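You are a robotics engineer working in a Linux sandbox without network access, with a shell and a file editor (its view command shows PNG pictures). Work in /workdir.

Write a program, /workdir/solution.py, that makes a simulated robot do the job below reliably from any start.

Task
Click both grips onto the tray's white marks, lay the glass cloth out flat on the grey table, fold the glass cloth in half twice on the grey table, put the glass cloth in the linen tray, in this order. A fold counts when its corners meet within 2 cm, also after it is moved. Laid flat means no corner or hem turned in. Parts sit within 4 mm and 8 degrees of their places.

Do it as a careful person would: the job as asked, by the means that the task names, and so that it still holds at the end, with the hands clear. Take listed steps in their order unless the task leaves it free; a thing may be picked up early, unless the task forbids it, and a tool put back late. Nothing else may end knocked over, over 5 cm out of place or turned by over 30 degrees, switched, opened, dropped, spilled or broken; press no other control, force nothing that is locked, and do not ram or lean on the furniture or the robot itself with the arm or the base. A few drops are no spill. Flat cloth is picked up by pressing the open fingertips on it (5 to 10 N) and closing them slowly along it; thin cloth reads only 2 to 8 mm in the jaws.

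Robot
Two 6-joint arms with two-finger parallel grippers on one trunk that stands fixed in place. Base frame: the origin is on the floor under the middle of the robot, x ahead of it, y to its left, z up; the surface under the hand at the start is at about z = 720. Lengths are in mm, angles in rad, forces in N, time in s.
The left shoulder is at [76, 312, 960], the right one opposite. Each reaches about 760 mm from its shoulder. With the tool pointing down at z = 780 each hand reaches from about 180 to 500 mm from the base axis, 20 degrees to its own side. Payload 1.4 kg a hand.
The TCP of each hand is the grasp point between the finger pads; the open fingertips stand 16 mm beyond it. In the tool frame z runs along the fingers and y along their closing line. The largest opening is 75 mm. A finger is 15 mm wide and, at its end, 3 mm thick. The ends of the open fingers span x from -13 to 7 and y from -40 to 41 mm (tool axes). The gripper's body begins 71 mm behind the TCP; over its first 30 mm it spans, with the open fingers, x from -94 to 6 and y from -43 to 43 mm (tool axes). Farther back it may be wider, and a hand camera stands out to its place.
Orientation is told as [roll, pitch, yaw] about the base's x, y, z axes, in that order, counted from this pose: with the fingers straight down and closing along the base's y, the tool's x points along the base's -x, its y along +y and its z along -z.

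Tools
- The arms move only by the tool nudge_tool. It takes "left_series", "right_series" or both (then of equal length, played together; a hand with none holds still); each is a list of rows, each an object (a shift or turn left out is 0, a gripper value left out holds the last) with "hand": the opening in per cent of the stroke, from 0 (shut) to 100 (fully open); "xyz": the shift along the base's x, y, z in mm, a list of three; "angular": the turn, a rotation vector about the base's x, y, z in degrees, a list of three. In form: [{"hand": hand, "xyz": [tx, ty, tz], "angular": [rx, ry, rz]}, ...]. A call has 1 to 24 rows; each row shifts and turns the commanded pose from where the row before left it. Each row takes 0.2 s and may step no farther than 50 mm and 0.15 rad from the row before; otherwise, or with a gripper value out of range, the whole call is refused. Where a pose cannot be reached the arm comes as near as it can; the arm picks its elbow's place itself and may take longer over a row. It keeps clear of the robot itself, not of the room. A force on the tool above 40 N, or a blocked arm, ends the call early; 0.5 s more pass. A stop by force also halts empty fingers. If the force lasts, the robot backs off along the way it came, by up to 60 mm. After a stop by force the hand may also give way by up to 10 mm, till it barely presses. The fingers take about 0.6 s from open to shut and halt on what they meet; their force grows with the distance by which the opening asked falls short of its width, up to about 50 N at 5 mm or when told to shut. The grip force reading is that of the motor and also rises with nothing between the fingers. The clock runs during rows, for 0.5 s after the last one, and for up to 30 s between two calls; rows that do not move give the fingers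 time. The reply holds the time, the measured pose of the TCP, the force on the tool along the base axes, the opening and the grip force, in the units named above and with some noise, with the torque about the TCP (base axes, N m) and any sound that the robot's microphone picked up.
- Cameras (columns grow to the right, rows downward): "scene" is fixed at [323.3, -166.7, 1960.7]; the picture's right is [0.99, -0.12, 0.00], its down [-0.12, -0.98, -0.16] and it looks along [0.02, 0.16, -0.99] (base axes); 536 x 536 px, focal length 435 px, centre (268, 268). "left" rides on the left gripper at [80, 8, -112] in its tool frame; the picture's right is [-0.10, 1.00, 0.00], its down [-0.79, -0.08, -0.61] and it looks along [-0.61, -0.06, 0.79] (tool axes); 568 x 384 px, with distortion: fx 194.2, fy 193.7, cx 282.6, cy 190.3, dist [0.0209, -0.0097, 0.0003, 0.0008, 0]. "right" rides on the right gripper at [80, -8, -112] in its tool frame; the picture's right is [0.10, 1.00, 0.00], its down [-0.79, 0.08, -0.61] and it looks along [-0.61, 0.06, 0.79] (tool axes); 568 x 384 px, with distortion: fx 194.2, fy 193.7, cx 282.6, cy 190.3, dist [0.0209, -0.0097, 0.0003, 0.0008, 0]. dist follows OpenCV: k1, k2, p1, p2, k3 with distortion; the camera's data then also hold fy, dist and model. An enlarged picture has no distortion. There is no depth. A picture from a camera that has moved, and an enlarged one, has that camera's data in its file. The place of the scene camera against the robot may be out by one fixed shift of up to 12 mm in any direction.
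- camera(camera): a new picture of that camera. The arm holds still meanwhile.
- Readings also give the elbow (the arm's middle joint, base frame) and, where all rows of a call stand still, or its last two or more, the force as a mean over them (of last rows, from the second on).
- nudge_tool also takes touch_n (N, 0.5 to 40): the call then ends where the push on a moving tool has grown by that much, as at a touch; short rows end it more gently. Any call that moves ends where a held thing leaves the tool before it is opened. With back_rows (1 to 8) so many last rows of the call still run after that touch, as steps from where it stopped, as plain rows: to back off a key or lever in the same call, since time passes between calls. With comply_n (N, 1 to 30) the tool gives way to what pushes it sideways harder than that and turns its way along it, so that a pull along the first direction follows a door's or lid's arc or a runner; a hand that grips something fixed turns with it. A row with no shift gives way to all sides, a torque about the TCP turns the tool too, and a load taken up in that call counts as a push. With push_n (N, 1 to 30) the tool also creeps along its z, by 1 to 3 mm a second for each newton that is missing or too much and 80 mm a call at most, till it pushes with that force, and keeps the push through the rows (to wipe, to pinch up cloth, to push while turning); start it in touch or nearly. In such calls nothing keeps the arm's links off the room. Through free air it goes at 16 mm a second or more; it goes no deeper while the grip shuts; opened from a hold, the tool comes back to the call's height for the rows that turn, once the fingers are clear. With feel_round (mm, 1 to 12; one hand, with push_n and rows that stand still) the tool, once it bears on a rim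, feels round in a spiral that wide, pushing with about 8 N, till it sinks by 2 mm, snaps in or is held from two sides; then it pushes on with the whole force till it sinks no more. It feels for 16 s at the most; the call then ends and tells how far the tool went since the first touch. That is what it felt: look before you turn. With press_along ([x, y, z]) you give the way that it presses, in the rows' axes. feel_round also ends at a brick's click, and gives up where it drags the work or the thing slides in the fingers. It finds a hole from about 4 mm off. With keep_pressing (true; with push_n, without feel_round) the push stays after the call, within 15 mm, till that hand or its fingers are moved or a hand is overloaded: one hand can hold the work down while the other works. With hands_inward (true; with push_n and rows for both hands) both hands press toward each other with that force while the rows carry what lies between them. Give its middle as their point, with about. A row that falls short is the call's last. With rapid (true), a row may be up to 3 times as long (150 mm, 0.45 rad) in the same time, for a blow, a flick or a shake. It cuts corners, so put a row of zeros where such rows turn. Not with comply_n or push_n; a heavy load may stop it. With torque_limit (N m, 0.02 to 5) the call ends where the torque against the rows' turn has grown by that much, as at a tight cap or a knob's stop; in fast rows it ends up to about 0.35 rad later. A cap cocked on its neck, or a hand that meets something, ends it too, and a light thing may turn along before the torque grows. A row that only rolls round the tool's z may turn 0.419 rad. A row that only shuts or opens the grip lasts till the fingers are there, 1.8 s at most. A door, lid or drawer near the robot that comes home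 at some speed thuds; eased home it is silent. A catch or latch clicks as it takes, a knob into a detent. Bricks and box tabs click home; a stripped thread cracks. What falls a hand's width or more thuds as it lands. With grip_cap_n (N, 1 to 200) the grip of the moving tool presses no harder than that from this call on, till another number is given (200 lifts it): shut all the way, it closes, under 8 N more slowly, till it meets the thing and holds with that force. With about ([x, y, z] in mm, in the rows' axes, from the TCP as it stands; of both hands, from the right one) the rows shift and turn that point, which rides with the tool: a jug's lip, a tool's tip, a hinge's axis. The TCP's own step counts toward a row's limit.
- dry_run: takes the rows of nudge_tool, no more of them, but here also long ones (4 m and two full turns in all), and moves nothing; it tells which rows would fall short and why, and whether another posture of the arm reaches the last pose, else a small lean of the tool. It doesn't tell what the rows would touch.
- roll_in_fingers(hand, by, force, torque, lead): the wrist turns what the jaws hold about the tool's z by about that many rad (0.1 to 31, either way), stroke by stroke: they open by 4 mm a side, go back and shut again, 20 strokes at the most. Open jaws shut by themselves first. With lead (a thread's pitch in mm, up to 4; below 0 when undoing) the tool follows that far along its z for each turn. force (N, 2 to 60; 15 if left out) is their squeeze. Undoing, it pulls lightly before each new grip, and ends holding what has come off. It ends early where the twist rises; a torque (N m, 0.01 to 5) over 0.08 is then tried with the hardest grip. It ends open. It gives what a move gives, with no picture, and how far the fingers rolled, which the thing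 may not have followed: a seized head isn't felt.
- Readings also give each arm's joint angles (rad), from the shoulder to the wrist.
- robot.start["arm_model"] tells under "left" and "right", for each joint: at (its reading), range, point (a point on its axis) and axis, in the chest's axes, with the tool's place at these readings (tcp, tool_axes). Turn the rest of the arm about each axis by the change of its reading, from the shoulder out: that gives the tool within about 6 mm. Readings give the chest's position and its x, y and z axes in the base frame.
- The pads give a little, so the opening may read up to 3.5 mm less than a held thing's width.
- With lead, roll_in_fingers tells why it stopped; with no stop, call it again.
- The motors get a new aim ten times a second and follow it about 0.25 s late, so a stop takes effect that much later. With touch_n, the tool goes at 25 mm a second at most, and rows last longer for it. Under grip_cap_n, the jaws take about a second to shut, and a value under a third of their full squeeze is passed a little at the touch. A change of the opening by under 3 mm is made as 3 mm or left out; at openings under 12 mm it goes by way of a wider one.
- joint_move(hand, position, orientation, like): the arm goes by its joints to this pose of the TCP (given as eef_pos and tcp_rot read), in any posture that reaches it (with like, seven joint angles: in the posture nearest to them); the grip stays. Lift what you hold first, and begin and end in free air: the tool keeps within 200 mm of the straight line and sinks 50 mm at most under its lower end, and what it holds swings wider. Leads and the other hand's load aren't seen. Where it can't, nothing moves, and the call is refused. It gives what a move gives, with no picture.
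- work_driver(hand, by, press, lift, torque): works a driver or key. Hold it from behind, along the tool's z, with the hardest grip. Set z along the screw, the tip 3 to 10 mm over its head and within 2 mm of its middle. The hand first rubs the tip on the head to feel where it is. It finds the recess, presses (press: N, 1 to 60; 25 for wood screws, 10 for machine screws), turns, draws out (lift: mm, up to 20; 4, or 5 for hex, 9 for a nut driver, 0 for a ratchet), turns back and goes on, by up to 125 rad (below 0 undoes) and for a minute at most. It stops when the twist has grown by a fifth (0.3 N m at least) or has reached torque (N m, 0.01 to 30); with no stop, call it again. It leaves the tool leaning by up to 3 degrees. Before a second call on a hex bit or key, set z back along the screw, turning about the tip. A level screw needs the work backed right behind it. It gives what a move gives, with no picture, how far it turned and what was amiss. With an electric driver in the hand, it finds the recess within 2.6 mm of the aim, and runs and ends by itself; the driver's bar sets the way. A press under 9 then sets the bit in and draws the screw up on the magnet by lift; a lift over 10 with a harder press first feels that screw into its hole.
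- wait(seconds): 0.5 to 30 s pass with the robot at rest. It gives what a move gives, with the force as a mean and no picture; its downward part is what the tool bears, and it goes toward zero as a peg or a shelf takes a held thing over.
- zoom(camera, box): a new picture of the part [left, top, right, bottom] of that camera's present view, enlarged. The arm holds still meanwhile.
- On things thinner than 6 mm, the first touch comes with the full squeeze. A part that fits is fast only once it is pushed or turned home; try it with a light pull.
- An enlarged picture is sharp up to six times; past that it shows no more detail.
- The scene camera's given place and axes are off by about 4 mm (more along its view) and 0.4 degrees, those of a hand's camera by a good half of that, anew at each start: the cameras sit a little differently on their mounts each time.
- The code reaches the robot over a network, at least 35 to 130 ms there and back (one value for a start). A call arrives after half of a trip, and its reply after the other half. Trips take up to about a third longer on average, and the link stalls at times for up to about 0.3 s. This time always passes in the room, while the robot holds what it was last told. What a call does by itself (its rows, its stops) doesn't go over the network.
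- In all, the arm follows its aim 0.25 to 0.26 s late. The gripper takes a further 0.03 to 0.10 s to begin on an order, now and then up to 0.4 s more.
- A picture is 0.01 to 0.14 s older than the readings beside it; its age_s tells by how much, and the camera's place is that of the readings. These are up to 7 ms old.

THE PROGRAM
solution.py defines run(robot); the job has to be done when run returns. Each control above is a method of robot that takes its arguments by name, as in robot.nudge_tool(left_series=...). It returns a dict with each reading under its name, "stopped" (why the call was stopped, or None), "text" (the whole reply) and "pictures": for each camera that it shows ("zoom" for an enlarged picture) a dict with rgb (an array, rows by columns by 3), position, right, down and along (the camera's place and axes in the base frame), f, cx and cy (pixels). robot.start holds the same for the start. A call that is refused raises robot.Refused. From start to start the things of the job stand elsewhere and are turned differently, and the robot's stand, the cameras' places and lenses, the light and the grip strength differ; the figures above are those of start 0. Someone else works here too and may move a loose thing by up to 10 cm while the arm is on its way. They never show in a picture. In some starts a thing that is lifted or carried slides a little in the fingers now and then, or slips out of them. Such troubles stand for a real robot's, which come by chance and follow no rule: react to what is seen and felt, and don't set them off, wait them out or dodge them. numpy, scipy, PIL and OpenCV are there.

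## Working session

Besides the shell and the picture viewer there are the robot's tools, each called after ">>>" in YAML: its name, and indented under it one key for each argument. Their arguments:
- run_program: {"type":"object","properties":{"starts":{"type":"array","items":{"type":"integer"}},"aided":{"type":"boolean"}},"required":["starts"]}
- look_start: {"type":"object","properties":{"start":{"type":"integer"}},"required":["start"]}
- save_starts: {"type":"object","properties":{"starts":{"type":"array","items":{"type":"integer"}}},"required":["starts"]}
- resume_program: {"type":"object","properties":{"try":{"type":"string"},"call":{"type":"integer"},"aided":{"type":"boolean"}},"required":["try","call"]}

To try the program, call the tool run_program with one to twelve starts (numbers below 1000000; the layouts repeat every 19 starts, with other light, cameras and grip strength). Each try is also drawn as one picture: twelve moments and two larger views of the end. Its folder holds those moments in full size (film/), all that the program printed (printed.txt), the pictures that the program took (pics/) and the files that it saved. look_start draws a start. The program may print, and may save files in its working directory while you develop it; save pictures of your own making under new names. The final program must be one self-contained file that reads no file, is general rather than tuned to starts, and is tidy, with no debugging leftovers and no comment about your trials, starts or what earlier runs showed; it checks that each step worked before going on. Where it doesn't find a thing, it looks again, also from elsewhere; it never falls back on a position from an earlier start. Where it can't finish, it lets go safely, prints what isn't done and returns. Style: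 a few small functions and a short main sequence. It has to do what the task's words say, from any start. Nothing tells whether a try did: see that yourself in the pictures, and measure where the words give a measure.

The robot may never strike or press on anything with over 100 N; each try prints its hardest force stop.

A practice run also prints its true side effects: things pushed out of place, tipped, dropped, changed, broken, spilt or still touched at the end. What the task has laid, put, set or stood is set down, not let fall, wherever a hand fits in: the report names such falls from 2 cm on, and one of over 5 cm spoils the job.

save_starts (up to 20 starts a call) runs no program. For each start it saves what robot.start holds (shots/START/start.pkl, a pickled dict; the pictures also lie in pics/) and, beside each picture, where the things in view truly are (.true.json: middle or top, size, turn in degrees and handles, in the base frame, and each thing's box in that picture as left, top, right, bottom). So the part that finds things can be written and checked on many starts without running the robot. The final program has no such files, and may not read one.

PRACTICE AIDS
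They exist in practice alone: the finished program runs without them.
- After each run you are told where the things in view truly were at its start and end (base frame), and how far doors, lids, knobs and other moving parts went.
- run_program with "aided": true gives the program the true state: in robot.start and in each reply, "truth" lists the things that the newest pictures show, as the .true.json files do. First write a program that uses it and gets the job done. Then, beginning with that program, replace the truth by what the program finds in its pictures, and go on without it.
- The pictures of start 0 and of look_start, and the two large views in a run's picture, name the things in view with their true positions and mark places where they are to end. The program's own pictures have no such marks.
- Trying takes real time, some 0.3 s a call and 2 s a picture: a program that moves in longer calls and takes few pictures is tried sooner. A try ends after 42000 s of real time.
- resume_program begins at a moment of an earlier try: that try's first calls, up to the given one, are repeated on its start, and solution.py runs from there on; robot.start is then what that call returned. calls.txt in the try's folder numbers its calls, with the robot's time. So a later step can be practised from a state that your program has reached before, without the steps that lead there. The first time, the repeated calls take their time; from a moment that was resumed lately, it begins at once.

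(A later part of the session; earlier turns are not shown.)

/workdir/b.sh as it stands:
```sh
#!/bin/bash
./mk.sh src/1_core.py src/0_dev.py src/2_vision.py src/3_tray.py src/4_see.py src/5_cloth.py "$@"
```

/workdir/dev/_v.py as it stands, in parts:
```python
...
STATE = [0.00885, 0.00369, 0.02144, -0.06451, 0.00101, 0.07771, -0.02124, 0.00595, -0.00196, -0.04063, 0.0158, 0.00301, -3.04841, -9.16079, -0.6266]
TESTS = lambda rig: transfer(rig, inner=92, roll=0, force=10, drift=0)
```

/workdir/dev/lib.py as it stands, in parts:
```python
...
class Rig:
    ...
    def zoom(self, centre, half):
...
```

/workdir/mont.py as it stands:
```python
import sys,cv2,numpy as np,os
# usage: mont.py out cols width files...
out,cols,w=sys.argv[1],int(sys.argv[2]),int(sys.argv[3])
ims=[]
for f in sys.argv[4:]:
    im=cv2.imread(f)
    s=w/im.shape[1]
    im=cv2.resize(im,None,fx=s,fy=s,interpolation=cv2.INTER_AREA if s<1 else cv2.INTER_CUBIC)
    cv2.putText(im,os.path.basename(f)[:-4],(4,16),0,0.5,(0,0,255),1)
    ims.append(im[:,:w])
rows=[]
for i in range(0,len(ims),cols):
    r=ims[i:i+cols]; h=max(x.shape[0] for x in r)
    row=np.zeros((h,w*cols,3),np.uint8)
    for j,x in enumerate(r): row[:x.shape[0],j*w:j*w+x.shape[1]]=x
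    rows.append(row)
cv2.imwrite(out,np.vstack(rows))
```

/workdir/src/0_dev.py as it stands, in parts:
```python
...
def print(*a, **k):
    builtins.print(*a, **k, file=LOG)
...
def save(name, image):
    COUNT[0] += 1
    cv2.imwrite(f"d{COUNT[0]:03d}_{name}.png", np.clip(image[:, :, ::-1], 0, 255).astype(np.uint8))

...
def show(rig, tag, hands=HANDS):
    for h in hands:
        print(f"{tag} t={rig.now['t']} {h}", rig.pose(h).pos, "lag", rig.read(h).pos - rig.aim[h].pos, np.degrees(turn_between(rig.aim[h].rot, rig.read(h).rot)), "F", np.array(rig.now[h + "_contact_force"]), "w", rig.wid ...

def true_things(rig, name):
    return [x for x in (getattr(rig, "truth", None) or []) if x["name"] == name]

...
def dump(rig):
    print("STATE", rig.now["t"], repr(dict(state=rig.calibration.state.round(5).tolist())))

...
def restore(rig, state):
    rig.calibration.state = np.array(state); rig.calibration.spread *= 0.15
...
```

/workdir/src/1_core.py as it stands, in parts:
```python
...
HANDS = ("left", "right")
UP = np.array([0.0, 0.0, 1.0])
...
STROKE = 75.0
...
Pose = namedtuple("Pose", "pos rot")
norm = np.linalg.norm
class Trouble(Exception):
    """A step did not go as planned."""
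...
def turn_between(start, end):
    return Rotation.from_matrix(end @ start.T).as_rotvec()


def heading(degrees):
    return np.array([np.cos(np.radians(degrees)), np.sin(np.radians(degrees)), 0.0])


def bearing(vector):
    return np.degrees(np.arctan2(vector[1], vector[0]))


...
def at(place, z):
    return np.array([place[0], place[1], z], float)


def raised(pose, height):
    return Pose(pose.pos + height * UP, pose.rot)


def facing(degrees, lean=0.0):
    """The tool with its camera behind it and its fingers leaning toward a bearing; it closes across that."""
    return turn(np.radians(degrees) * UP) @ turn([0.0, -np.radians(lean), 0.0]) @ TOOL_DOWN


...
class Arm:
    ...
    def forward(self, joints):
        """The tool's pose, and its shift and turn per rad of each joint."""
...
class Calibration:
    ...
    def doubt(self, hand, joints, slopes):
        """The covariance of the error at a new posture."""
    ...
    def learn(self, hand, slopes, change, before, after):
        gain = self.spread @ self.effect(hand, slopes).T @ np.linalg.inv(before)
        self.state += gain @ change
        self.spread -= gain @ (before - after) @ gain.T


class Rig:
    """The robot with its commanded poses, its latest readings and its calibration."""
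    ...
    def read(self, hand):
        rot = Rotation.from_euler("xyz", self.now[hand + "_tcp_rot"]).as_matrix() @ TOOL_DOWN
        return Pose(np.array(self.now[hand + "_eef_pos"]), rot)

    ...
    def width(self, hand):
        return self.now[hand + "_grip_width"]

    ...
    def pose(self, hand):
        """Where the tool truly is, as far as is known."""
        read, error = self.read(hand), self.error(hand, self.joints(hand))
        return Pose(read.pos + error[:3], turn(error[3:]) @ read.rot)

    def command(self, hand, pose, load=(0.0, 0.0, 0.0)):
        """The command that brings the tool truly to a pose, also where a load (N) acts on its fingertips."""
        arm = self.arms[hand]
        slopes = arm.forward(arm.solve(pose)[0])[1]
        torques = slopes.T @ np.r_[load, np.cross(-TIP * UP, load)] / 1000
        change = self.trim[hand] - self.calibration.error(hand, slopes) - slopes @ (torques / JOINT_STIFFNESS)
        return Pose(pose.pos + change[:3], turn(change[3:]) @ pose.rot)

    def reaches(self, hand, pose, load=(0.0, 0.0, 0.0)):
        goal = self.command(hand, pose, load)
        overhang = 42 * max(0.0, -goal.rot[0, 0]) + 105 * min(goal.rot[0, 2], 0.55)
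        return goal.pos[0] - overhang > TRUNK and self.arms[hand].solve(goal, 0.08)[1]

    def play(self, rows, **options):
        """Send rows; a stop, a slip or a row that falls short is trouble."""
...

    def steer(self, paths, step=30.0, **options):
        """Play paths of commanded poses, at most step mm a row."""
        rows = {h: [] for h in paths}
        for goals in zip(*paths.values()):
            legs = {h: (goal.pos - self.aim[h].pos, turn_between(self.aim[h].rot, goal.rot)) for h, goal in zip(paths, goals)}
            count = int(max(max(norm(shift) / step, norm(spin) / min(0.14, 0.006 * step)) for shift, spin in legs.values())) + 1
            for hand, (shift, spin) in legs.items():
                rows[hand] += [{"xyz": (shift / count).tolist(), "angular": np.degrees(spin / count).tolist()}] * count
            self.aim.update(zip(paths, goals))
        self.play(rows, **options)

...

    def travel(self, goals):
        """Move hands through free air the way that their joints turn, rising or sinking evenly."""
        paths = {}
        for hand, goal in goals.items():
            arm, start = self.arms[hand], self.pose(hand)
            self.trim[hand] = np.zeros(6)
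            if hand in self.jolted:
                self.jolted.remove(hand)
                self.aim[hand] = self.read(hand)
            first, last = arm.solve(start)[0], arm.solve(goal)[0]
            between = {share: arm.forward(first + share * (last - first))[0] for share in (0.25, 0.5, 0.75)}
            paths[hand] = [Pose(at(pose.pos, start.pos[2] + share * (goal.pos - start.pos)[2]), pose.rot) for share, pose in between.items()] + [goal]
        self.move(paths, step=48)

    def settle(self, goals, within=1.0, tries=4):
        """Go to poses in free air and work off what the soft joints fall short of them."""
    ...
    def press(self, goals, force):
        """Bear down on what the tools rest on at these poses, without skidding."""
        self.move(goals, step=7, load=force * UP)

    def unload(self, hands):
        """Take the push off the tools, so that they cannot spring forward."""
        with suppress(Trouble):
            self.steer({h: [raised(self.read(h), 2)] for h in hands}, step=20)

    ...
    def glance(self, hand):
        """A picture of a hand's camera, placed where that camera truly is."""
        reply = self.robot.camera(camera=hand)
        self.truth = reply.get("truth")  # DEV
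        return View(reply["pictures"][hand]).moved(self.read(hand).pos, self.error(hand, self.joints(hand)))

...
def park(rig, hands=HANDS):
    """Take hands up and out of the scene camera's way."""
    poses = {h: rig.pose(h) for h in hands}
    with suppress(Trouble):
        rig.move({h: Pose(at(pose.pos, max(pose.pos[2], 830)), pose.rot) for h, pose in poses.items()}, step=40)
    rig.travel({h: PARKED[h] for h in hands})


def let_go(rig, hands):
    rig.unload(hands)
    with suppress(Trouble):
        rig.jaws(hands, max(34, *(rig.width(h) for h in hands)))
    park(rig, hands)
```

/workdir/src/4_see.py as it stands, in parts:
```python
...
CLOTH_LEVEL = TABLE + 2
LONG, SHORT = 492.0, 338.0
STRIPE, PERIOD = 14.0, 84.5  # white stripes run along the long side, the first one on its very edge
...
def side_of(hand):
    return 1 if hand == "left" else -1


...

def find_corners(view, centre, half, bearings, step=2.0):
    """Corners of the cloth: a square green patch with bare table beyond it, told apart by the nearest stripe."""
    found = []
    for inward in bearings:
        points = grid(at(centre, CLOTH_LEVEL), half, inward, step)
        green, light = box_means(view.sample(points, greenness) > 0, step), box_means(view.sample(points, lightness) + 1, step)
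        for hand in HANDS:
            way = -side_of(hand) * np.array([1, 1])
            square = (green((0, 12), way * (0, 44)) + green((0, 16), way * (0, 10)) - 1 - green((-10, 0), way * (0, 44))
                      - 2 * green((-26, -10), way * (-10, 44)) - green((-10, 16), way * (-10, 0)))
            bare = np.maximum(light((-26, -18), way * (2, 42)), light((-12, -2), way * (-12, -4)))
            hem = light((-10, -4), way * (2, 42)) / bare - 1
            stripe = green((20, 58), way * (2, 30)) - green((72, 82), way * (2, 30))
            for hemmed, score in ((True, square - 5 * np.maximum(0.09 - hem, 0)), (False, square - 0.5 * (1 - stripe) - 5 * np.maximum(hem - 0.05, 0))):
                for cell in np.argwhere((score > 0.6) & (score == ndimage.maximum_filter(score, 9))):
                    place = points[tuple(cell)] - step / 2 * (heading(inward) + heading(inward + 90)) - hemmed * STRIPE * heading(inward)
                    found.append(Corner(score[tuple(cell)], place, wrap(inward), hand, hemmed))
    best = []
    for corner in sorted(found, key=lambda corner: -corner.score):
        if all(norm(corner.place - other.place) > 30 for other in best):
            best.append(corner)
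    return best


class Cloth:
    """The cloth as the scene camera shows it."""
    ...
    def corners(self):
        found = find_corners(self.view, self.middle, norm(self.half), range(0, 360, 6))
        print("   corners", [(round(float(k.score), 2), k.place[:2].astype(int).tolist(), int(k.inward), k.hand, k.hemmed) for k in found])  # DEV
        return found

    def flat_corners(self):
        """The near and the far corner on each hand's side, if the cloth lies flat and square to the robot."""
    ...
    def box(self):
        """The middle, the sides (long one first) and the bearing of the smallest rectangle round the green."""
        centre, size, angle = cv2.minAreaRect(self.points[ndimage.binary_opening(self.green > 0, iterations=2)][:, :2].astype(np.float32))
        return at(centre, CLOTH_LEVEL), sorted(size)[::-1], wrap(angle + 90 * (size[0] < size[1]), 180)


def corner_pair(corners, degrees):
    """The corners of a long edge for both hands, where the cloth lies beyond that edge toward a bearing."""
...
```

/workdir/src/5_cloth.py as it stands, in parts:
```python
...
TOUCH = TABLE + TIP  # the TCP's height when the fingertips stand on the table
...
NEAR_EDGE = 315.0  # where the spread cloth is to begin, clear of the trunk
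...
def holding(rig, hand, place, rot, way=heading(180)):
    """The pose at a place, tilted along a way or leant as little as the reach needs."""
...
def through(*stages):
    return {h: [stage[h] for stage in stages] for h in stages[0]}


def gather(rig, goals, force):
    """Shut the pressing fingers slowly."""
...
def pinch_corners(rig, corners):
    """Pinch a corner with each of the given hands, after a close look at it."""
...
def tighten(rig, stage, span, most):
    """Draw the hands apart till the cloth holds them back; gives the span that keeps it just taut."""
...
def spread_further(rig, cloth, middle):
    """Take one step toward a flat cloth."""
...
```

```bash
cd /workdir; cat > cl.sh <<'E'
#!/bin/bash
# cloth part of logs: cl.sh NNN [start] [extra excludes]
for r in runs/$1_start${2:-*}; do echo == $r; sed -n '/TRUE cloth/,$p' $r/log.txt | grep -v "locate\|STATE\|   tray\|holding\|corners\|lengths\|$3XXX" | sed 's/01,12,23,30,02,13://; s/TRUE cloth/T/; s/ {}//; s/  */ /g' | cut -c1-${W:-170}; done
E
chmod +x cl.sh; ./cl.sh 064 0; ./cl.sh 064 5;  ./cl.sh 064 17
```

```text
== runs/064_start0
 T [[434, -154, 721], [576, -178, 721], [482, -300, 743], [325, -360, 722]] 0.3 784.0 [144. 155.6 169.4 233.1 155.3 310. ]
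 box [ 487.7 -293.4 722. ] [292.9 193.8] 62.1 folds 0
 close right [(0.95, [-13.5, -71.5], -15, 'left', True), (0.88, [-2.2, -5.1], -18, 'left', True)]
 pinch right off [ 0.1 -0.7 2.6] [-5.8 -1.5 -5.2] tilt [ 0.1 -0.7] F 9.6 w 2.5
 widths [2.5]
 T [[365, -5, 721], [564, -114, 721], [486, -295, 731], [324, -363, 722]] 0.44 769.0 [226.9 197.3 175.9 360.3 314.4 345.8]
 box [ 475.3 -228.3 722. ] [410.1 242.9] 83.6 folds 0
 close right [(0.92, [-3.0, -11.4], -27, 'right', True)]
 close left [(0.9, [-2.4, -10.8], 6, 'left', True)]
 pinch right off [ 1.1 -0.3 2. ] [-10. -1.1 -4.3] tilt [-0.1 -1.4] F 10.4 w 0.0
 pinch left off [ 0.5 -1.2 3.3] [ 2.2 -2.1 0.5] tilt [-0.1 -0.1] F 12.2 w 4.6
 widths [0.0, 2.3]
Looking again: a pinch did not take.
 T [[375, 12, 721], [567, -112, 721], [486, -293, 731], [322, -365, 721]] 0.47 768.0 [228.6 198.5 179.4 380.7 324.7 352.2]
 box [ 476.7 -220.4 722. ] [425.7 242.7] 83.1 folds 0
 close right [(0.93, [-2.6, -9.5], -30, 'right', True)]
 close left [(0.87, [-1.7, -10.4], -12, 'left', True)]
 pinch right off [-1.7 0.8 0.5] [-5.6 2.1 -4.4] tilt [-0.2 -0.4] F 12.2 w 2.3
 pinch left off [ 0.4 -0.4 3. ] [ 0.6 -2.8 0.2] tilt [-0. -0.6] F 13.0 w 2.3
 widths [2.1, 2.3]
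 span 442.0 421.8
 T [[323, 114, 721], [630, 122, 721], [646, -371, 721], [323, -370, 721]] 0.96 743.0 [307.1 493.3 323. 484. 582.7 579.9]
 box [ 485.5 -130.1 722. ] [490.1 321. ] -89.2 folds 0
 T [[323, 114, 721], [630, 122, 721], [646, -371, 721], [323, -370, 721]] 0.96 743.0 [307.1 493.3 323. 484. 582.7 579.9]
 box [ 485.5 -130. 722. ] [490.1 321. ] -89.2 folds 0
 T [[323, 114, 721], [630, 122, 721], [646, -371, 721], [323, -370, 721]] 0.96 743.0 [307.1 493.3 323. 484. 582.7 579.9]
 box [ 485.5 -130.1 722. ] [490.1 321. ] -89.2 folds 0
 T [[323, 114, 721], [630, 122, 721], [646, -371, 721], [323, -370, 721]] 0.96 743.0 [307.1 493.3 323. 484. 582.7 579.9]
 box [ 485.5 -130. 722. ] [490.1 321. ] -89.2 folds 0
 T [[323, 114, 721], [630, 122, 721], [646, -371, 721], [323, -370, 721]] 0.96 743.0 [307.1 493.3 323. 484. 582.7 579.9]
 box [ 485.5 -130.1 722. ] [490.1 321. ] -89.2 folds 0
 T [[323, 114, 721], [630, 122, 721], [646, -371, 721], [323, -370, 721]] 0.96 743.0 [307.1 493.3 323. 484. 582.7 579.9]
 box [ 485.5 -130. 722. ] [490.1 321. ] -89.2 folds 0
== runs/064_start5
 T [[434, -154, 721], [576, -178, 721], [482, -300, 743], [325, -360, 722]] 0.3 784.0 [144. 155.6 169.4 233.1 155.3 310. ]
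 box [ 481.4 -292.3 722. ] [295.9 192.3] 61.9 folds 0
 close right [(0.95, [-29.8, -77.1], -18, 'left', True), (0.89, [-14.1, -10.1], -21, 'left', True)]
 pinch right off [1.3 0.8 5. ] [-5.2 -1.4 -0.6] tilt [ 0.1 -1. ] F 9.7 w 2.7
 widths [2.7]
 T [[390, 0, 721], [579, -109, 721], [488, -294, 730], [323, -364, 722]] 0.44 770.0 [218.2 206.4 179.4 370.1 310. 361.3]
 box [ 476.6 -228. 722. ] [418. 237.8] 80.1 folds 0
 close right [(0.95, [-18.1, -6.3], -30, 'right', True)]
 close left [(0.73, [15.5, 3.3], -12, 'left', True)]
 pinch right off [ 0.9 -0.4 1.8] [-5.6 -1.7 -1. ] tilt [-0. -1.1] F 7.9 w 0.0
 pinch left off [0.7 0.6 3.1] [ 0.1 3.3 -4.3] tilt [-0.2 0.8] F 11.6 w 2.0
 widths [0.0, 2.0]
Looking again: a pinch did not take.
 T [[402, 15, 728], [579, -109, 721], [487, -292, 729], [320, -362, 722]] 0.46 766.0 [216.2 205. 181.2 385.9 318.6 362.1]
 box [ 480.6 -221.9 722. ] [425.8 236.1] 78.2 folds 0
 T [[402, 15, 728], [579, -109, 721], [487, -292, 729], [320, -362, 722]] 0.46 766.0 [216.2 205. 181.2 385.9 318.6 362.1]
 box [ 480.5 -221.9 722. ] [426. 235.6] 78.2 folds 0
 T [[402, 15, 728], [579, -109, 721], [487, -292, 729], [320, -362, 722]] 0.46 766.0 [216.2 205. 181.2 385.9 318.6 362.1]
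 box [ 480.4 -221.9 722. ] [425.8 235.8] 78.2 folds 0
 T [[402, 15, 728], [579, -109, 721], [487, -292, 729], [320, -362, 722]] 0.46 766.0 [216.2 205. 181.2 385.9 318.6 362.1]
 box [ 480.4 -221.9 722. ] [425.8 235.8] 78.2 folds 0
 T [[402, 15, 728], [579, -109, 721], [487, -292, 729], [320, -362, 722]] 0.46 766.0 [216.2 205. 181.2 385.9 318.6 362.1]
 box [ 480.4 -221.9 722. ] [426. 235.8] 78.2 folds 0
 T [[402, 15, 728], [579, -109, 721], [487, -292, 729], [320, -362, 722]] 0.46 766.0 [216.2 205. 181.2 385.9 318.6 362.1]
 box [ 480.6 -222. 722. ] [426. 236.1] 78.2 folds 0
 T [[402, 15, 728], [579, -109, 721], [487, -292, 729], [320, -362, 722]] 0.46 766.0 [216.2 205. 181.2 385.9 318.6 362.1]
 box [ 480.6 -221.9 722. ] [425.8 236.1] 78.2 folds 0
== runs/064_start17
 T [[384, -54, 721], [526, -78, 721], [432, -200, 743], [275, -260, 722]] 0.3 784.0 [144. 155.6 169.4 233.1 155.3 310. ]
 box [ 447.4 -201. 722. ] [295.5 195.8] 61.5 folds 0
 close right [(0.96, [-19.5, -84.3], -12, 'left', True), (0.9, [-6.2, -11.1], -18, 'left', True), (0.72, [-19.8, -53.0], -18, 'right', True)]
 note: 147.8 ['stopped in row 3 (right hand): the held thing left the tool; the commanded pose is now the measured one']
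 pinch right off [0.5 0.6 5.2] [-1.4 -4. 3.4] tilt [-0.1 -1.8] F 18.1 w 1.6
 widths [1.4]
 T [[357, 112, 721], [516, 25, 722], [434, -179, 722], [273, -264, 722]] 0.45 764.0 [181.2 219.9 182.1 385.3 301. 377.6]
 box [ 445.1 -129.4 722. ] [419.4 241.6] 79.6 folds 0
 close left [(0.95, [8.2, -4.8], -33, 'left', True)]
 close right [(0.9, [-9.7, -6.9], -27, 'right', True)]
 pinch left off [ 3.1 -0.7 5.3] [ 0.6 -2.2 0.8] tilt [ 0.2 -0.3] F 15.3 w 4.3
 pinch right off [ 1. -0.1 4.4] [-1.4 -3.8 3.5] tilt [ 0.1 -1.3] F 16.0 w 4.3
 note: 187.0 ['stopped in row 5 (right hand): the held thing left the tool; the commanded pose is now the measured one']
Looking again: stopped in row 5 (right hand): the held thing left the tool; the commanded pose is now the measured one.
 T [[352, 121, 723], [517, 25, 721], [435, -179, 722], [273, -260, 722]] 0.46 765.0 [190.9 219.9 181.1 389.1 311.3 375.2]
 box [ 445.8 -122.7 722. ] [429.6 242.3] 79.9 folds 0
 close left [(0.85, [5.4, -7.5], -18, 'left', True)]
 close right [(0.96, [-10.1, -3.3], -27, 'right', True)]
 note: 211.3 ['stopped in row 3 (right hand): the held thing left the tool; the commanded pose is now the measured one']
 pinch left off [-0.1 -0.7 1.4] [ 2.5 -5.3 0.3] tilt [-0.1 0.6] F 19.5 w 2.4
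 pinch right off [-0.4 -0.2 4.2] [-1.1 -2. 3.5] tilt [-0.2 -0.6] F 22.8 w 2.5
 note: 221.2 ['stopped in row 5 (right hand): the held thing left the tool; the commanded pose is now the measured one']
Looking again: stopped in row 5 (right hand): the held thing left the tool; the commanded pose is now the measured one.
 T [[333, 124, 721], [518, 26, 722], [435, -179, 722], [270, -257, 722]] 0.48 763.0 [209.4 221.2 182.5 386.2 319.7 376.3]
 box [ 442.8 -118.4 722. ] [433.2 247.5] 81.1 folds 0
 close right [(0.97, [-10.1, -7.7], -27, 'right', True)]
 close left [(0.86, [7.7, -6.1], -24, 'left', True)]
 pinch right off [ 0.7 -0.4 4.2] [-2. -4.6 3.5] tilt [-0.2 -1. ] F 15.0 w 0.0
 pinch left off [-1.3 -0.1 3.9] [-0.5 -1.6 0.5] tilt [-0.1 -0.4] F 15.0 w 1.7
 note: 249.6 ['stopped in row 5 (right hand): the held thing left the tool; the commanded pose is now the measured one']
Looking again: stopped in row 5 (right hand): the held thing left the tool; the commanded pose is now the measured one.
 T [[316, 129, 721], [518, 26, 722], [435, -179, 722], [271, -255, 722]] 0.5 762.0 [226.7 221.2 180.8 386.6 330.2 374.1]
 box [ 439.6 -112.9 722. ] [441.8 251.2] 83.2 folds 0
 close right [(0.95, [-10.5, -4.2], -27, 'right', True)]
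 close left [(0.89, [6.6, -5.0], -12, 'left', True)]
 pinch right off [-0.2 0.5 4.3] [-2. -2.1 3.5] tilt [ 0.1 -1. ] F 16.3 w 0.0
 pinch left off [-0.1 0.5 1.8] [ 3.2 -4.1 0.5] tilt [ 0.1 -0.3] F 16.9 w 4.0
 note: 283.7 ['stopped in row 5 (right hand): the held thing left the tool; the commanded pose is now the measured one']
Looking again: stopped in row 5 (right hand): the held thing left the tool; the commanded pose is now the measured one.
 T [[304, 132, 721], [518, 26, 722], [432, -178, 722], [261, -256, 722]] 0.51 760.0 [238.8 221.4 187.9 390.4 335.4 381.5]
 box [ 434.4 -107.7 722. ] [448.6 259.3] 83.2 folds 0
 close right [(0.89, [-9.5, -6.5], -21, 'right', True)]
 close left [(0.88, [5.8, -6.2], 3, 'left', True)]
 pinch right off [-0.1 -0.1 4.2] [-1.1 -1.9 3.6] tilt [-0.1 -0.5] F 17.2 w 1.6
 pinch left off [-0.1 0.1 0.4] [ 1.1 -2. 0. ] tilt [-0. -0.6] F 16.4 w 2.8
 note: 313.5 ['stopped in row 4 (right hand): the held thing left the tool; the commanded pose is now the measured one']
Looking again: stopped in row 4 (right hand): the held thing left the tool; the commanded pose is now the measured one.
 T [[298, 131, 721], [518, 26, 722], [428, -176, 722], [251, -257, 722]] 0.54 759.0 [243.8 221.1 194.7 390.8 333.4 389.1]
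 box [ 429. -104.7 722. ] [451.6 266.6] 82.8 folds 0
 close right [(0.92, [-9.5, -6.5], -21, 'right', True)]
 close left [(0.88, [7.5, -5.5], 0, 'left', True)]
 pinch right off [ 1.7 -0.5 6.7] [ 0.3 -2. 6.3] tilt [-0.1 -1. ] F 16.4 w 4.4
 pinch left off [ 1. -0.8 2.1] [ 2.4 -3.1 0.1] tilt [-0.1 -0.3] F 14.4 w 2.4
 widths [1.4, 2.4]
 span 454.0 433.1
 T [[297, 154, 721], [621, 169, 721], [645, -321, 721], [361, -290, 721]] 0.97 736.0 [324.3 490.6 285.7 448.6 588.8 527.5]
 box [492.2 -91.8 722. ] [498. 323.] -87.7 folds 0
 flat? [460.2 332.4 492.8 324.5] [595.1 561.5] 0.976
 close left [(0.9, [6.5, -4.5], 0, 'left', True)]
 close right [(0.65, [-5.2, -3.1], 6, 'right', True)]
 pinch left off [ 0.9 -0.5 4.2] [ 0.9 -8.6 -0.1] tilt [-0.2 -1.6] F 13.1 w 2.3
 pinch right off [ 2.1 -0.4 3.3] [6.6 3.6 2.5] tilt [0.1 0.9] F 17.5 w 4.3
 widths [2.3, 2.5]
 span 418.0 402.0
 T [[292, 135, 721], [620, 156, 721], [636, -338, 721], [345, -293, 730]] 0.96 735.0 [328.7 494.3 294.6 431.4 584.9 526.6]
 box [ 488.1 -106.4 722. ] [496.5 324.3] -88.5 folds 0
 flat? [444.1 332.3 495. 325.3] [588.7 556.2] 0.971
 close left [(0.78, [4.4, -8.1], 6, 'left', True)]
 close right [(0.79, [-5.9, -6.1], 6, 'right', True)]
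 pinch left off [ 0. -0.1 0.7] [ 3.2 -7.9 0. ] tilt [ 0.1 -2.1] F 13.3 w 2.9
 pinch right off [ 0.3 -0.4 3.4] [2.3 1.8 2.9] tilt [0.2 0.7] F 16.4 w 3.4
 widths [2.8, 2.2]
 span 406.0 388.9
```

```bash
cd /workdir && sed -i 's/| cut -c1/| awk '"'"'!seen[substr($0,1,75)]++'"'"' | cut -c1/; s/\\|lengths/\\|lengths\\|close/' cl.sh; ./cl.sh 064 3; ./cl.sh 064 9;  ./cl.sh 064 12
```

```text
== runs/064_start3
 T [[434, -104, 721], [576, -128, 721], [482, -250, 743], [325, -310, 722]] 0.3 784.0 [144. 155.6 169.4 233.1 155.3 310. ]
 box [ 486.6 -247.4 722. ] [295. 195.1] 62.0 folds 0
 pinch right off [ 1.3 -0.3 5.1] [-1. -2.3 2.6] tilt [ 0.1 -1.4] F 14.0 w 2.2
 widths [2.2]
 T [[381, 50, 721], [564, -44, 721], [485, -239, 727], [323, -316, 722]] 0.46 763.0 [205.7 210.5 179.4 370.6 307.2 363.4]
 box [ 478.8 -181.8 722. ] [419.1 243.3] 81.8 folds 0
 pinch left off [ 0.7 -1.1 5.2] [-3.2 -1.5 -2.6] tilt [-0.2 0.1] F 12.3 w 2.2
 pinch right off [ 1.2 -0.2 2.4] [-0.4 -2.7 0.6] tilt [ 0.3 -0.6] F 13.3 w 0.0
 widths [2.2, 0.0]
Looking again: a pinch did not take.
 T [[382, 57, 721], [564, -44, 721], [485, -239, 727], [325, -314, 722]] 0.47 762.0 [208.1 210.5 176.8 375.4 313.5 360.6]
 box [ 477.9 -177.6 722. ] [427.1 243.8] 83.2 folds 0
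 pinch right off [1.7 0.3 1.9] [-0. 0.5 -0.4] tilt [ 0.1 -0.1] F 11.4 w 2.2
 pinch left off [ 0.5 -0.2 3. ] [-3.6 -0.1 -2.6] tilt [0. 0.] F 11.7 w 3.9
 widths [2.2, 2.2]
 span 442.0 427.2
 T [[321, 140, 721], [645, 135, 721], [651, -353, 721], [333, -339, 721]] 0.96 735.0 [324. 488. 318.3 479.2 593.3 567.5]
 box [ 494.2 -112.4 722. ] [496.8 323.1] -89.3 folds 0
 flat? [478.3 328.4 488.8 321.3] [594.5 570.2] 0.968
 pinch left off [ 0.7 -1.6 2.7] [-0.2 -2.4 -0.2] tilt [-0.1 0.4] F 12.7 w 2.5
 widths [2.5]
 pinch right off [ 2.9 0.5 10.7] [12.2 3.8 6.3] tilt [0. 0.2] F 16.5 w 7.6
 peek [[264, -283, 758], [591, -241, 732], [621, -285, 740], [295, -288, 747]]
 peek [[280, -148, 721], [613, -145, 721], [644, -151, 721], [312, -172, 723]]
 note: 275.7 ['right hand out of reach, approached as far as the arm can: row 1 (row 1: the arm is stretched; short by 3.0 mm and 0.0 rad)']
Looking again: a place is out of reach.
 T [[279, -146, 721], [613, -144, 721], [643, -152, 721], [311, -168, 723]] 0.52 746.0 [334. 31. 332.4 38.9 364. 303. ]
 box [467.5 -49. 722. ] [351. 252.] 0.0 folds 1
== runs/064_start9
 T [[484, -204, 721], [626, -228, 721], [532, -350, 743], [375, -410, 722]] 0.3 784.0 [144. 155.6 169.4 233.1 155.3 310. ]
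 box [ 525.8 -341.9 722. ] [296.1 194.8] 61.8 folds 0
 pinch right off [2. 0.4 3.4] [-0.2 -3.1 -0.3] tilt [ 0.1 -0.5] F 13.3 w 2.6
 widths [2.6]
 T [[412, -53, 721], [591, -110, 721], [534, -330, 722], [373, -416, 722]] 0.44 773.0 [187.9 227.3 182.5 365.1 302.7 375.7]
 box [ 516.4 -265.8 722. ] [429.5 248. ] 83.5 folds 0
 pinch right off [ 1.4 -0.6 3.1] [ 0.7 -0.4 0.6] tilt [-0. -0.2] F 13.7 w 4.1
 pinch left off [-0.4 -0. 9.5] [ 1.9 -5.5 7. ] tilt [ 0.2 -1. ] F 14.4 w 2.2
 widths [2.2, 1.9]
 span 454.0 431.6
 T [[322, 76, 721], [575, 57, 721], [639, -350, 721], [317, -405, 722]] 0.76 755.0 [253.7 412. 326.7 481. 531. 529.2]
 box [ 473.9 -158.6 722. ] [491.2 312.5] 89.3 folds 0
 flat? [484.1 330. 414.6 252.5] [535.5 530.1] 0.749
 pinch left off [ 2.2 -2.5 6.4] [ 4.8 -8.7 5.1] tilt [-0.4 -1.6] F 14.4 w 1.9
 pinch right off [ 2. -0.6 4.5] [ 0.5 -1.1 1.4] tilt [ 0. -0.5] F 11.2 w 2.6
 widths [1.9, 2.6]
 span 454.0 438.3
 T [[321, 63, 726], [646, 68, 721], [640, -426, 721], [320, -416, 722]] 0.96 732.0 [325.1 494. 320.2 479. 583.9 583.6]
 box [ 480.9 -176. 722. ] [497.5 321.7] 89.0 folds 0
 flat? [475. 327.3 499. 325.9] [588.5 583.9] 0.966
 pinch left off [-0.7 0.6 3.6] [-0.5 -1.2 0.7] tilt [ 0.1 -0.1] F 13.8 w 6.5
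 widths [2.4]
 pinch right off [1.9 0.5 4.8] [ 2.6 -2.7 -0.4] tilt [ 0.1 -0.5] F 13.4 w 8.6
 widths [8.2]
 peek [[292, -280, 755], [621, -264, 746], [624, -302, 730], [297, -278, 745]]
 peek [[294, -173, 724], [628, -174, 721], [636, -198, 721], [303, -204, 722]]
 note: 357.3 ['right hand out of reach, approached as far as the arm can: row 2 (row 2: the arm is stretched; short by 7.0 mm and 0.0 rad)']
Looking again: a place is out of reach.
 note: 360.2 ['right hand out of reach, approached as far as the arm can: row 3 (row 3: the arm is stretched; short by 27.0 mm and 0.0 rad)']
 T [[294, -173, 724], [628, -174, 721], [636, -198, 721], [304, -203, 722]] 0.53 736.0 [334. 25.3 332. 31.7 342.9 325.3]
 box [463.1 -74.1 722. ] [325.7 259. ] 0.8 folds 1
 pinch left off [ 1.5 -1. 3.9] [-2.7 -1.1 1.3] tilt [3.4 2.3] F 12.8 w 2.6
 pinch right off [1.1 0.4 3. ] [1.9 1.1 1.1] tilt [-3.2 -3.8] F 11.6 w 7.0
 widths [2.4, 2.4]
Looking again: a pinch did not take.
 T [[281, -167, 721], [614, -177, 721], [618, -202, 721], [285, -199, 721]] 0.52 738.0 [333.2 25.3 333. 32.2 338.8 329.7]
 box [449.2 -73.4 722. ] [325.8 258. ] -0.2 folds 2
 note: 414.5 ['stopped in row 2 (left hand): the held thing left the tool; the commanded pose is now the measured one']
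 pinch left off [ 1.2 -0.9 3.6] [ 1.3 -2.9 2.1] tilt [3.3 3.6] F 16.3 w 7.7
 pinch right off [2. 1.8 3.2] [ 1.9 -0.9 1.7] tilt [-3.4 -3.1] F 9.0 w 6.2
 widths [3.4, 2.2]
 T [[265, -167, 721], [599, -163, 721], [600, -189, 721], [268, -205, 721]] 0.52 735.0 [334. 26. 332.4 38.1 335.7 333.7]
 box [425.8 -67.9 722. ] [324.9 261.7] 2.5 folds 2
 pinch left off [-0.2 -0.1 4. ] [ 4. -1.2 2.9] tilt [3.1 3.9] F 13.7 w 4.1
 pinch right off [1.2 0.9 3.5] [2.7 1.4 2.1] tilt [-3. -3.2] F 12.5 w 2.6
 widths [3.6, 2.6]
 T [[251, -169, 721], [585, -155, 721], [583, -183, 721], [253, -205, 722]] 0.53 738.0 [334.3 28.1 330.7 36.1 332.3 335.7]
 box [406.7 -63.9 722. ] [328.1 261.4] 3.9 folds 2
 note: 478.8 ['stopped in row 3 (right hand): the held thing left the tool; the commanded pose is now the measured one']
 pinch left off [ 1. -1.1 3.4] [ 6.2 -3.7 2.7] tilt [3.3 3.1] F 18.8 w 6.7
 pinch right off [-0.3 0.2 2.2] [0.8 2. 1.6] tilt [-3. -3.5] F 18.9 w 7.4
 widths [3.1, 1.4]
 T [[238, -163, 706], [566, -153, 722], [546, -195, 721], [233, -188, 710]] 0.52 737.0 [328.5 46.5 313.3 25.8 310. 335. ]
 box [387.5 -63. 722. ] [337. 262.] 0.0 folds 2
== runs/064_start12
 T [[484, -154, 721], [626, -178, 721], [532, -300, 743], [375, -360, 722]] 0.3 784.0 [144. 155.6 169.4 233.1 155.3 310. ]
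 box [ 536.3 -272.3 722. ] [293.8 192.5] 61.8 folds 0
 pinch right off [1.2 0.2 2.9] [-0.1 -2.2 -0.2] tilt [ 0.2 -0. ] F 12.2 w 2.8
 widths [2.8]
 T [[443, 5, 721], [635, -136, 721], [537, -295, 733], [369, -375, 722]] 0.46 772.0 [238.2 187.2 186.4 387.1 314.6 357.6]
 box [ 530. -207.6 722. ] [422.1 237.6] 80.0 folds 0
 pinch right off [-0.4 0.1 1.9] [-1. -0.9 -1. ] tilt [ 0.2 -0.4] F 13.5 w 1.9
 pinch left off [ 2.8 -1.5 7.9] [ 3.3 -5.7 5. ] tilt [-0.3 -0.9] F 12.6 w 2.8
 widths [1.9, 2.8]
 span 442.0 420.4
 T [[317, 104, 721], [642, 94, 722], [645, -395, 721], [328, -380, 721]] 0.99 734.0 [325.2 489. 317.4 484.1 597.1 568.6]
 box [ 490.7 -126. 722. ] [498.2 324.5] 89.6 folds 0
 flat? [480.9 331.5 489.1 327.3] [598.2 574. ] 0.976
 pinch left off [-1.3 -1.4 5.9] [-1.3 -1.5 3.7] tilt [-0.1 0.2] F 13.1 w 2.5
 widths [2.5]
 pinch right off [3.2 0.1 5.2] [ 7.2 -1.8 1.5] tilt [0.3 0. ] F 14.5 w 2.8
 peek [[279, -312, 748], [602, -268, 738], [627, -313, 750], [301, -312, 742]]
 peek [[283, -176, 723], [615, -184, 722], [636, -183, 721], [307, -191, 728]]
 note: 259.2 ['right hand out of reach, approached as far as the arm can: row 1 (row 1: the arm is stretched; short by 6.0 mm and 0.0 rad)']
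Looking again: a place is out of reach.
 note: 262.0 ['right hand out of reach, approached as far as the arm can: row 3 (row 3: the arm is stretched; short by 18.0 mm and 0.0 rad)']
 T [[284, -173, 723], [616, -182, 722], [637, -181, 721], [308, -189, 728]] 0.52 736.0 [332.1 21. 329.2 29.3 353.1 308.1]
 box [468.7 -46.2 722. ] [342.1 247. ] 0.9 folds 1
 box [468.7 -46.2 722. ] [342.1 247. ] 0.8 folds 2
 box [468.5 -46.2 722. ] [341.7 247. ] 0.9 folds 2
 pinch left off [ 0.9 -1.5 5.8] [ 1. -3. 2.8] tilt [3.3 3.4] F 13.4 w 7.8
 pinch right off [0.1 0.8 5.6] [6.3 3.8 3.4] tilt [-3.3 -4. ] F 18.9 w 6.2
 widths [6.5, 4.3]
 far left [(0.73, [491.1, 71.5], -177, 'right', False)]
 far right [(0.95, [481.9, -177.5], 174, 'left', False)]
 peek [[416, -178, 726], [461, -195, 722], [478, -194, 722], [432, -184, 758]]
 peek [[433, -185, 732], [484, -207, 722], [503, -208, 721], [476, -195, 760]]
 note: 338.9 ['stopped in row 12 (right hand): the force on the tool passed its limit at 40 N (the readings are from after the stop); the commanded pose is now the m']
Looking again: stopped in row 12 (right hand): the force on the tool passed its limit at 40 N (the readings are from after the stop); the commanded pose is now the measur
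Looking again: the cloth is not in sight.
```

```bash
cd /workdir
python3 mont.py m.png 4 400 $(ls runs/064_start0/d*cloth.png | tail -1) $(ls runs/064_start3/d*cloth.png | sed -n 4p) $(ls runs/064_start9/d*cloth.png | sed -n '3p;4p') $(ls runs/064_start17/d*cloth.png | sed -n 8p) $(ls runs/064_start5/d*cloth.png | sed -n '2p;3p') $(ls runs/064_start12/d*cloth.png | sed -n 3p)  $(ls runs/064_start3/d*close.png | sed -n '2,5p')
```

```text
(no output)
```

View /workdir/m.png

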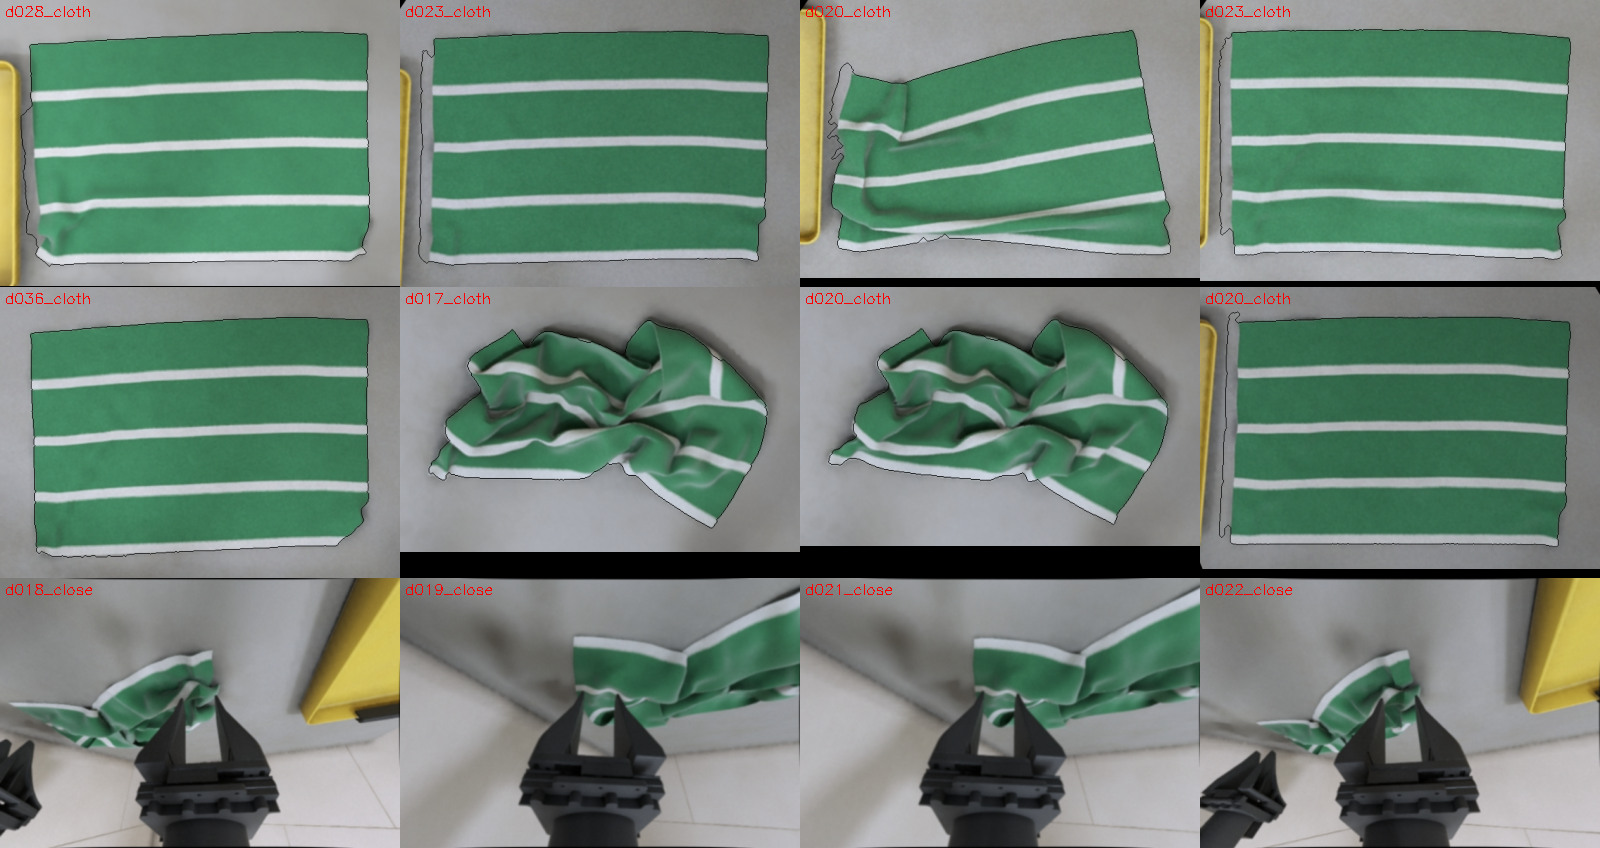

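```bash
cd /workdir && python3 - <<'E'
s=open('src/1_core.py').read()
old=s[s.index('    def steer(self'):s.index('    def travel(self')]
new='''    def steer(self, paths, step=30.0, openings=(), **options):
        """Play paths of commanded poses, at most step mm a row, with an opening of the jaws for each pose if given."""
        rows = {h: [] for h in paths}
        for index, goals in enumerate(zip(*paths.values())):
            legs = {h: (goal.pos - self.aim[h].pos, turn_between(self.aim[h].rot, goal.rot)) for h, goal in zip(paths, goals)}
            count = int(max(max(norm(shift) / step, norm(spin) / min(0.14, 0.006 * step)) for shift, spin in legs.values())) + 1
            jaws = {"hand": 100 * openings[index] / STROKE} if len(openings) else {}
            for hand, (shift, spin) in legs.items():
                rows[hand] += [{"xyz": (shift / count).tolist(), "angular": np.degrees(spin / count).tolist(), **jaws}] * count
            self.aim.update(zip(paths, goals))
        self.play(rows, **options)

    def move(self, paths, step=30.0, load=(0.0, 0.0, 0.0), **options):
        """Move hands together through true poses: one pose or a list of them for each."""
        paths = {h: [path] if isinstance(path, Pose) else path for h, path in paths.items()}
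        self.steer({h: [self.command(h, pose, load) for pose in path] for h, path in paths.items()}, step, **options)

'''
s=s.replace(old,new)
s=s.replace('''    def unload(self, hands):''','''    def stands_at(self, hand, height):
        """Correct the calibration by the known height of a tool that rests on something."""
        joints = self.joints(hand)
        slopes = self.arms[hand].forward(joints)[1]
        before = self.calibration.doubt(hand, joints, slopes)
        gain = before[2] / (before[2, 2] + 1.0)
        self.calibration.learn(hand, slopes, gain * (height - self.pose(hand).pos[2]), before, before - np.outer(gain, before[2]))

    def unload(self, hands):''')
old=s[s.index('def let_go'):]
s=s.replace(old,'''def let_go(rig, hands):
    """Open hands where they are, and park them."""
    opening = max(40, *(rig.width(h) for h in hands))
    for _ in range(4):
        rig.unload(hands)
        with suppress(Trouble):
            rig.jaws(hands, opening)
        if min(rig.width(h) for h in hands) > opening - 5:
            break
    park(rig, hands)
''')
open('src/1_core.py','w').write(s)
s=open('src/4_see.py').read()
s=s.replace('def find_corners(view, centre, half, bearings, step=2.0):','def find_corners(view, centre, half, bearings, step=2.0, by_stripe=0.5):').replace('square - 0.5 * (1 - stripe)','square - by_stripe * (1 - stripe)')
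open('src/4_see.py','w').write(s)
E
cat > dev/q1.py <<'E'

PINCH = 60.0
INSET = (41.0, 15.0)
PLEAT = 41.0
def zoomed(rig, hands, tag=""):
    for h in hands:
        save("peek", rig.robot.zoom(camera=h, box=[170, 70, 400, 225])["pictures"]["zoom"]["rgb"])
    rig.glance("left"); c = np.array(true_things(rig, "glass cloth")[0]["own_corners"])
    print("  ", tag, [rig.pose(h).pos.round().astype(int).tolist() for h in hands], c.astype(int).tolist(), "0-1", (c[0] - c[1]).astype(int), "3-2", (c[3] - c[2]).astype(int))

def pinch(rig, goals, layers=1, force=10):
    rig.settle({h: raised(goal, 9) for h, goal in goals.items()}, within=1.1)
    rig.move({h: raised(goal, 1) for h, goal in goals.items()}, step=8)
    before = {h: rig.pose(h) for h in goals}  # DEV
    gather(rig, goals, force)
    for h in goals: print("   pinch", h, "off", before[h].pos - goals[h].pos, rig.pose(h).pos - goals[h].pos, "tilt", np.degrees([before[h].rot[2, 1], rig.pose(h).rot[2, 1]]), "F", rig.now[h + "_contact_force"][2], "w", rig.width(h))  # DEV
    for h in goals: rig.stands_at(h, TOUCH + layers)
    rig.move({h: [Pose(at(rig.pose(h).pos, TOUCH + up), goal.rot) for up in (0, 25)] for h, goal in goals.items()}, step=15)
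    print("   widths", [rig.width(h) for h in goals]); zoomed(rig, goals, "pinched")  # DEV
    if min(rig.width(h) for h in goals) < 1.9 * layers - 1.1:
        raise Trouble("a pinch did not take")

def release(rig, goals, outward, force=4):
    rig.settle({h: raised(goal, 8) for h, goal in goals.items()}, within=2, tries=2)
    rig.move({h: raised(goal, 1) for h, goal in goals.items()}, step=8)
    rig.press(goals, force); zoomed(rig, goals, "down")
    openings = np.array([14, 24, 34, 44, 46])
    ends = {h: Pose(goal.pos + 22 * outward[h], goal.rot) for h, goal in goals.items()}
    rig.move({h: [Pose(goal.pos + (w - 2) / 2 * outward[h], goal.rot) for w in openings] for h, goal in goals.items()}, load=force * UP, openings=openings)
    show(rig, "opened", goals); zoomed(rig, goals, "opened")
    rig.move({h: [end, raised(end, 50)] for h, end in ends.items()}, step=12)
    park(rig, list(goals))

def hang_and_lay(rig, corners, middle):
    pinch_corners(rig, corners)
    def both(x, z, lean, span):
        return {h: Pose(np.array([x, middle + side_of(h) * span / 2, z]), facing(0, lean)) for h in HANDS}
    high, end, span = TOUCH + SHORT, NEAR_EDGE + INSET[1], LONG - 2 * INSET[0] - PLEAT - 24
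    far = next(x for x in range(int(end + SHORT + 60), 400, -10) if all(rig.reaches(h, pose) for h, pose in both(x + 8, high, 82, span).items()))
    rig.move(through(both(430, TOUCH + 170, 45, span - 20), both(540, high, 68, span), both(far, high, 82, span)), step=25)
    span = tighten(rig, lambda span: both(far, high, 82, span), span, LONG - 20)
    rig.move(through(both(end + 40, TOUCH + 25, 28, span), both(end, TOUCH + 8, 15, span)), step=20)
    release(rig, both(end, TOUCH, 15, span), {h: side_of(h) * heading(90) for h in HANDS})

def lay_fold(rig, cloth, middle):
    held = corner_pair(cloth.corners(), 0)
    pinch_corners(rig, held)
    def both(x, height, lean, span):
        return {h: holding(rig, h, np.array([x, middle + side_of(h) * span / 2, TOUCH + height]), facing(0, lean)) for h in HANDS}
    span = LONG - 2 * INSET[0] - PLEAT - 24
    rig.move(through(both(400, 170, 25, span), both(440, 335, 40, span), both(345, 335, 35, span)), step=22)
    span = tighten(rig, lambda span: both(345, 335, 35, span), span, LONG - 20)
    zoomed(rig, [], "hang")
    rig.move(through(both(400, 295, 35, span), both(575, 175, 30, span)), step=15); zoomed(rig, [], "away")
    rig.move(through(both(510, 160, 20, span), both(430, 85, 10, span)), step=15)
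    free = {}
    for h in HANDS:
        view = rig.glance(h); save("peek", view.image)
        guess = np.array([360, middle + side_of(h) * LONG / 2, CLOTH_LEVEL])
        seen = [k for k in find_corners(view, guess, 70, np.arange(-18, 19, 3), step=1.0, by_stripe=0) if k.hand == h]
        print("   free", h, [(round(float(k.score), 2), k.place[:2].round(1).tolist(), int(k.inward), k.hand, k.hemmed) for k in seen])
        free[h] = seen[0].place + (seen[0].hemmed - (not held[h].hemmed)) * STRIPE * heading(seen[0].inward)
    zoomed(rig, [], "look")
    line = bearing(free["left"] - free["right"]) - 90
    centre = (free["left"] + free["right"]) / 2 + INSET[1] * heading(line)
    def over(forward, height):
        return {h: Pose(at(centre + forward * heading(line) + side_of(h) * span / 2 * heading(line + 90), TOUCH + height), facing(line, 15)) for h in HANDS}
    rig.move(over(22, 35), step=12)
    release(rig, over(0, 1), {h: side_of(h) * heading(line + 90) for h in HANDS})

def chain(rig, middle=-100):
    for _ in range(4):
        try:
            cloth = Cloth(rig); dump(rig)
            if cloth.flat_corners():
                return lay_fold(rig, cloth, middle)
            spread_further(rig, cloth, middle)
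        except Trouble as t:
            print("trouble", t); let_go(rig, HANDS)

def run(robot):
    rig = Rig(robot)
    restore(rig, STATE)
    try:
        TESTS(rig)
    except (Trouble, IndexError, TypeError) as t:
        builtins.print("FAILED", repr(t))
        let_go(rig, HANDS)
    print("   box", Cloth(rig).box()); dump(rig)
E
cat > x3.sh <<'E'
#!/bin/bash
# x3.sh RUN nth-STATE devfile TESTS : builds, prints the call to resume at
L=$(grep STATE runs/$1/log.txt | sed -n "$2p"); S=$(echo $L | sed 's/.*\[/[/; s/\].*/]/'); T=$(echo $L | cut -d' ' -f2)
(cat dev/$3.py; echo "STATE = $S"; echo "TESTS = $4") > dev/_v.py; ./b.sh dev/_v.py | head -1
awk -v t=$T '$2+0<=t+0.001 && $4=="nudge_tool"{l=$0} END{print "resume at:", l}' runs/$1/calls.txt | cut -c1-60
E
chmod +x x3.sh; ./x3.sh 064_start17 2 q1 chain
```

```text
built
resume at: 160 162.8 s nudge_tool
```

>>> resume_program:
  try: "064_start17"
  call: 160
  aided: true

```text
start 17: the program ran to its end; ended at 382 s after 174 calls; force stops 0; side effects: none; picture: runs/065_start17/film.png
truly, at the start (base frame, mm): linen tray middle [397.0, 372.0, 740.0], turned -91.0 degrees; tray grip middle [348.0, 393.0, 736.0], turned -91.0 degrees; tray grip middle [447.0, 351.0, 736.0], turned -91.0 degrees; glass cloth middle [439.0, -168.0, 738.0], its own corners [[384.0, -54.0, 721.0], [526.0, -78.0, 721.0], [432.0, -200.0, 743.0], [275.0, -260.0, 722.0]], 30% lying open; grey table top [547.0, 39.0, 720.0], turned -90.0 degrees; linen tray top [397.0, 372.0, 725.0], turned -1.0 degrees
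truly, at the end (base frame, mm): linen tray middle [394.0, 378.0, 740.0], turned -91.0 degrees; tray grip middle [231.0, 382.0, 759.0], turned -91.0 degrees; tray grip middle [557.0, 374.0, 759.0], turned -91.0 degrees; glass cloth middle [428.0, -59.0, 724.0], its own corners [[297.0, 164.0, 721.0], [449.0, 146.0, 721.0], [636.0, -259.0, 721.0], [312.0, -326.0, 722.0]], 77% lying open; grey table top [547.0, 39.0, 720.0], turned -90.0 degrees; linen tray top [394.0, 378.0, 725.0], turned -1.0 degrees
```

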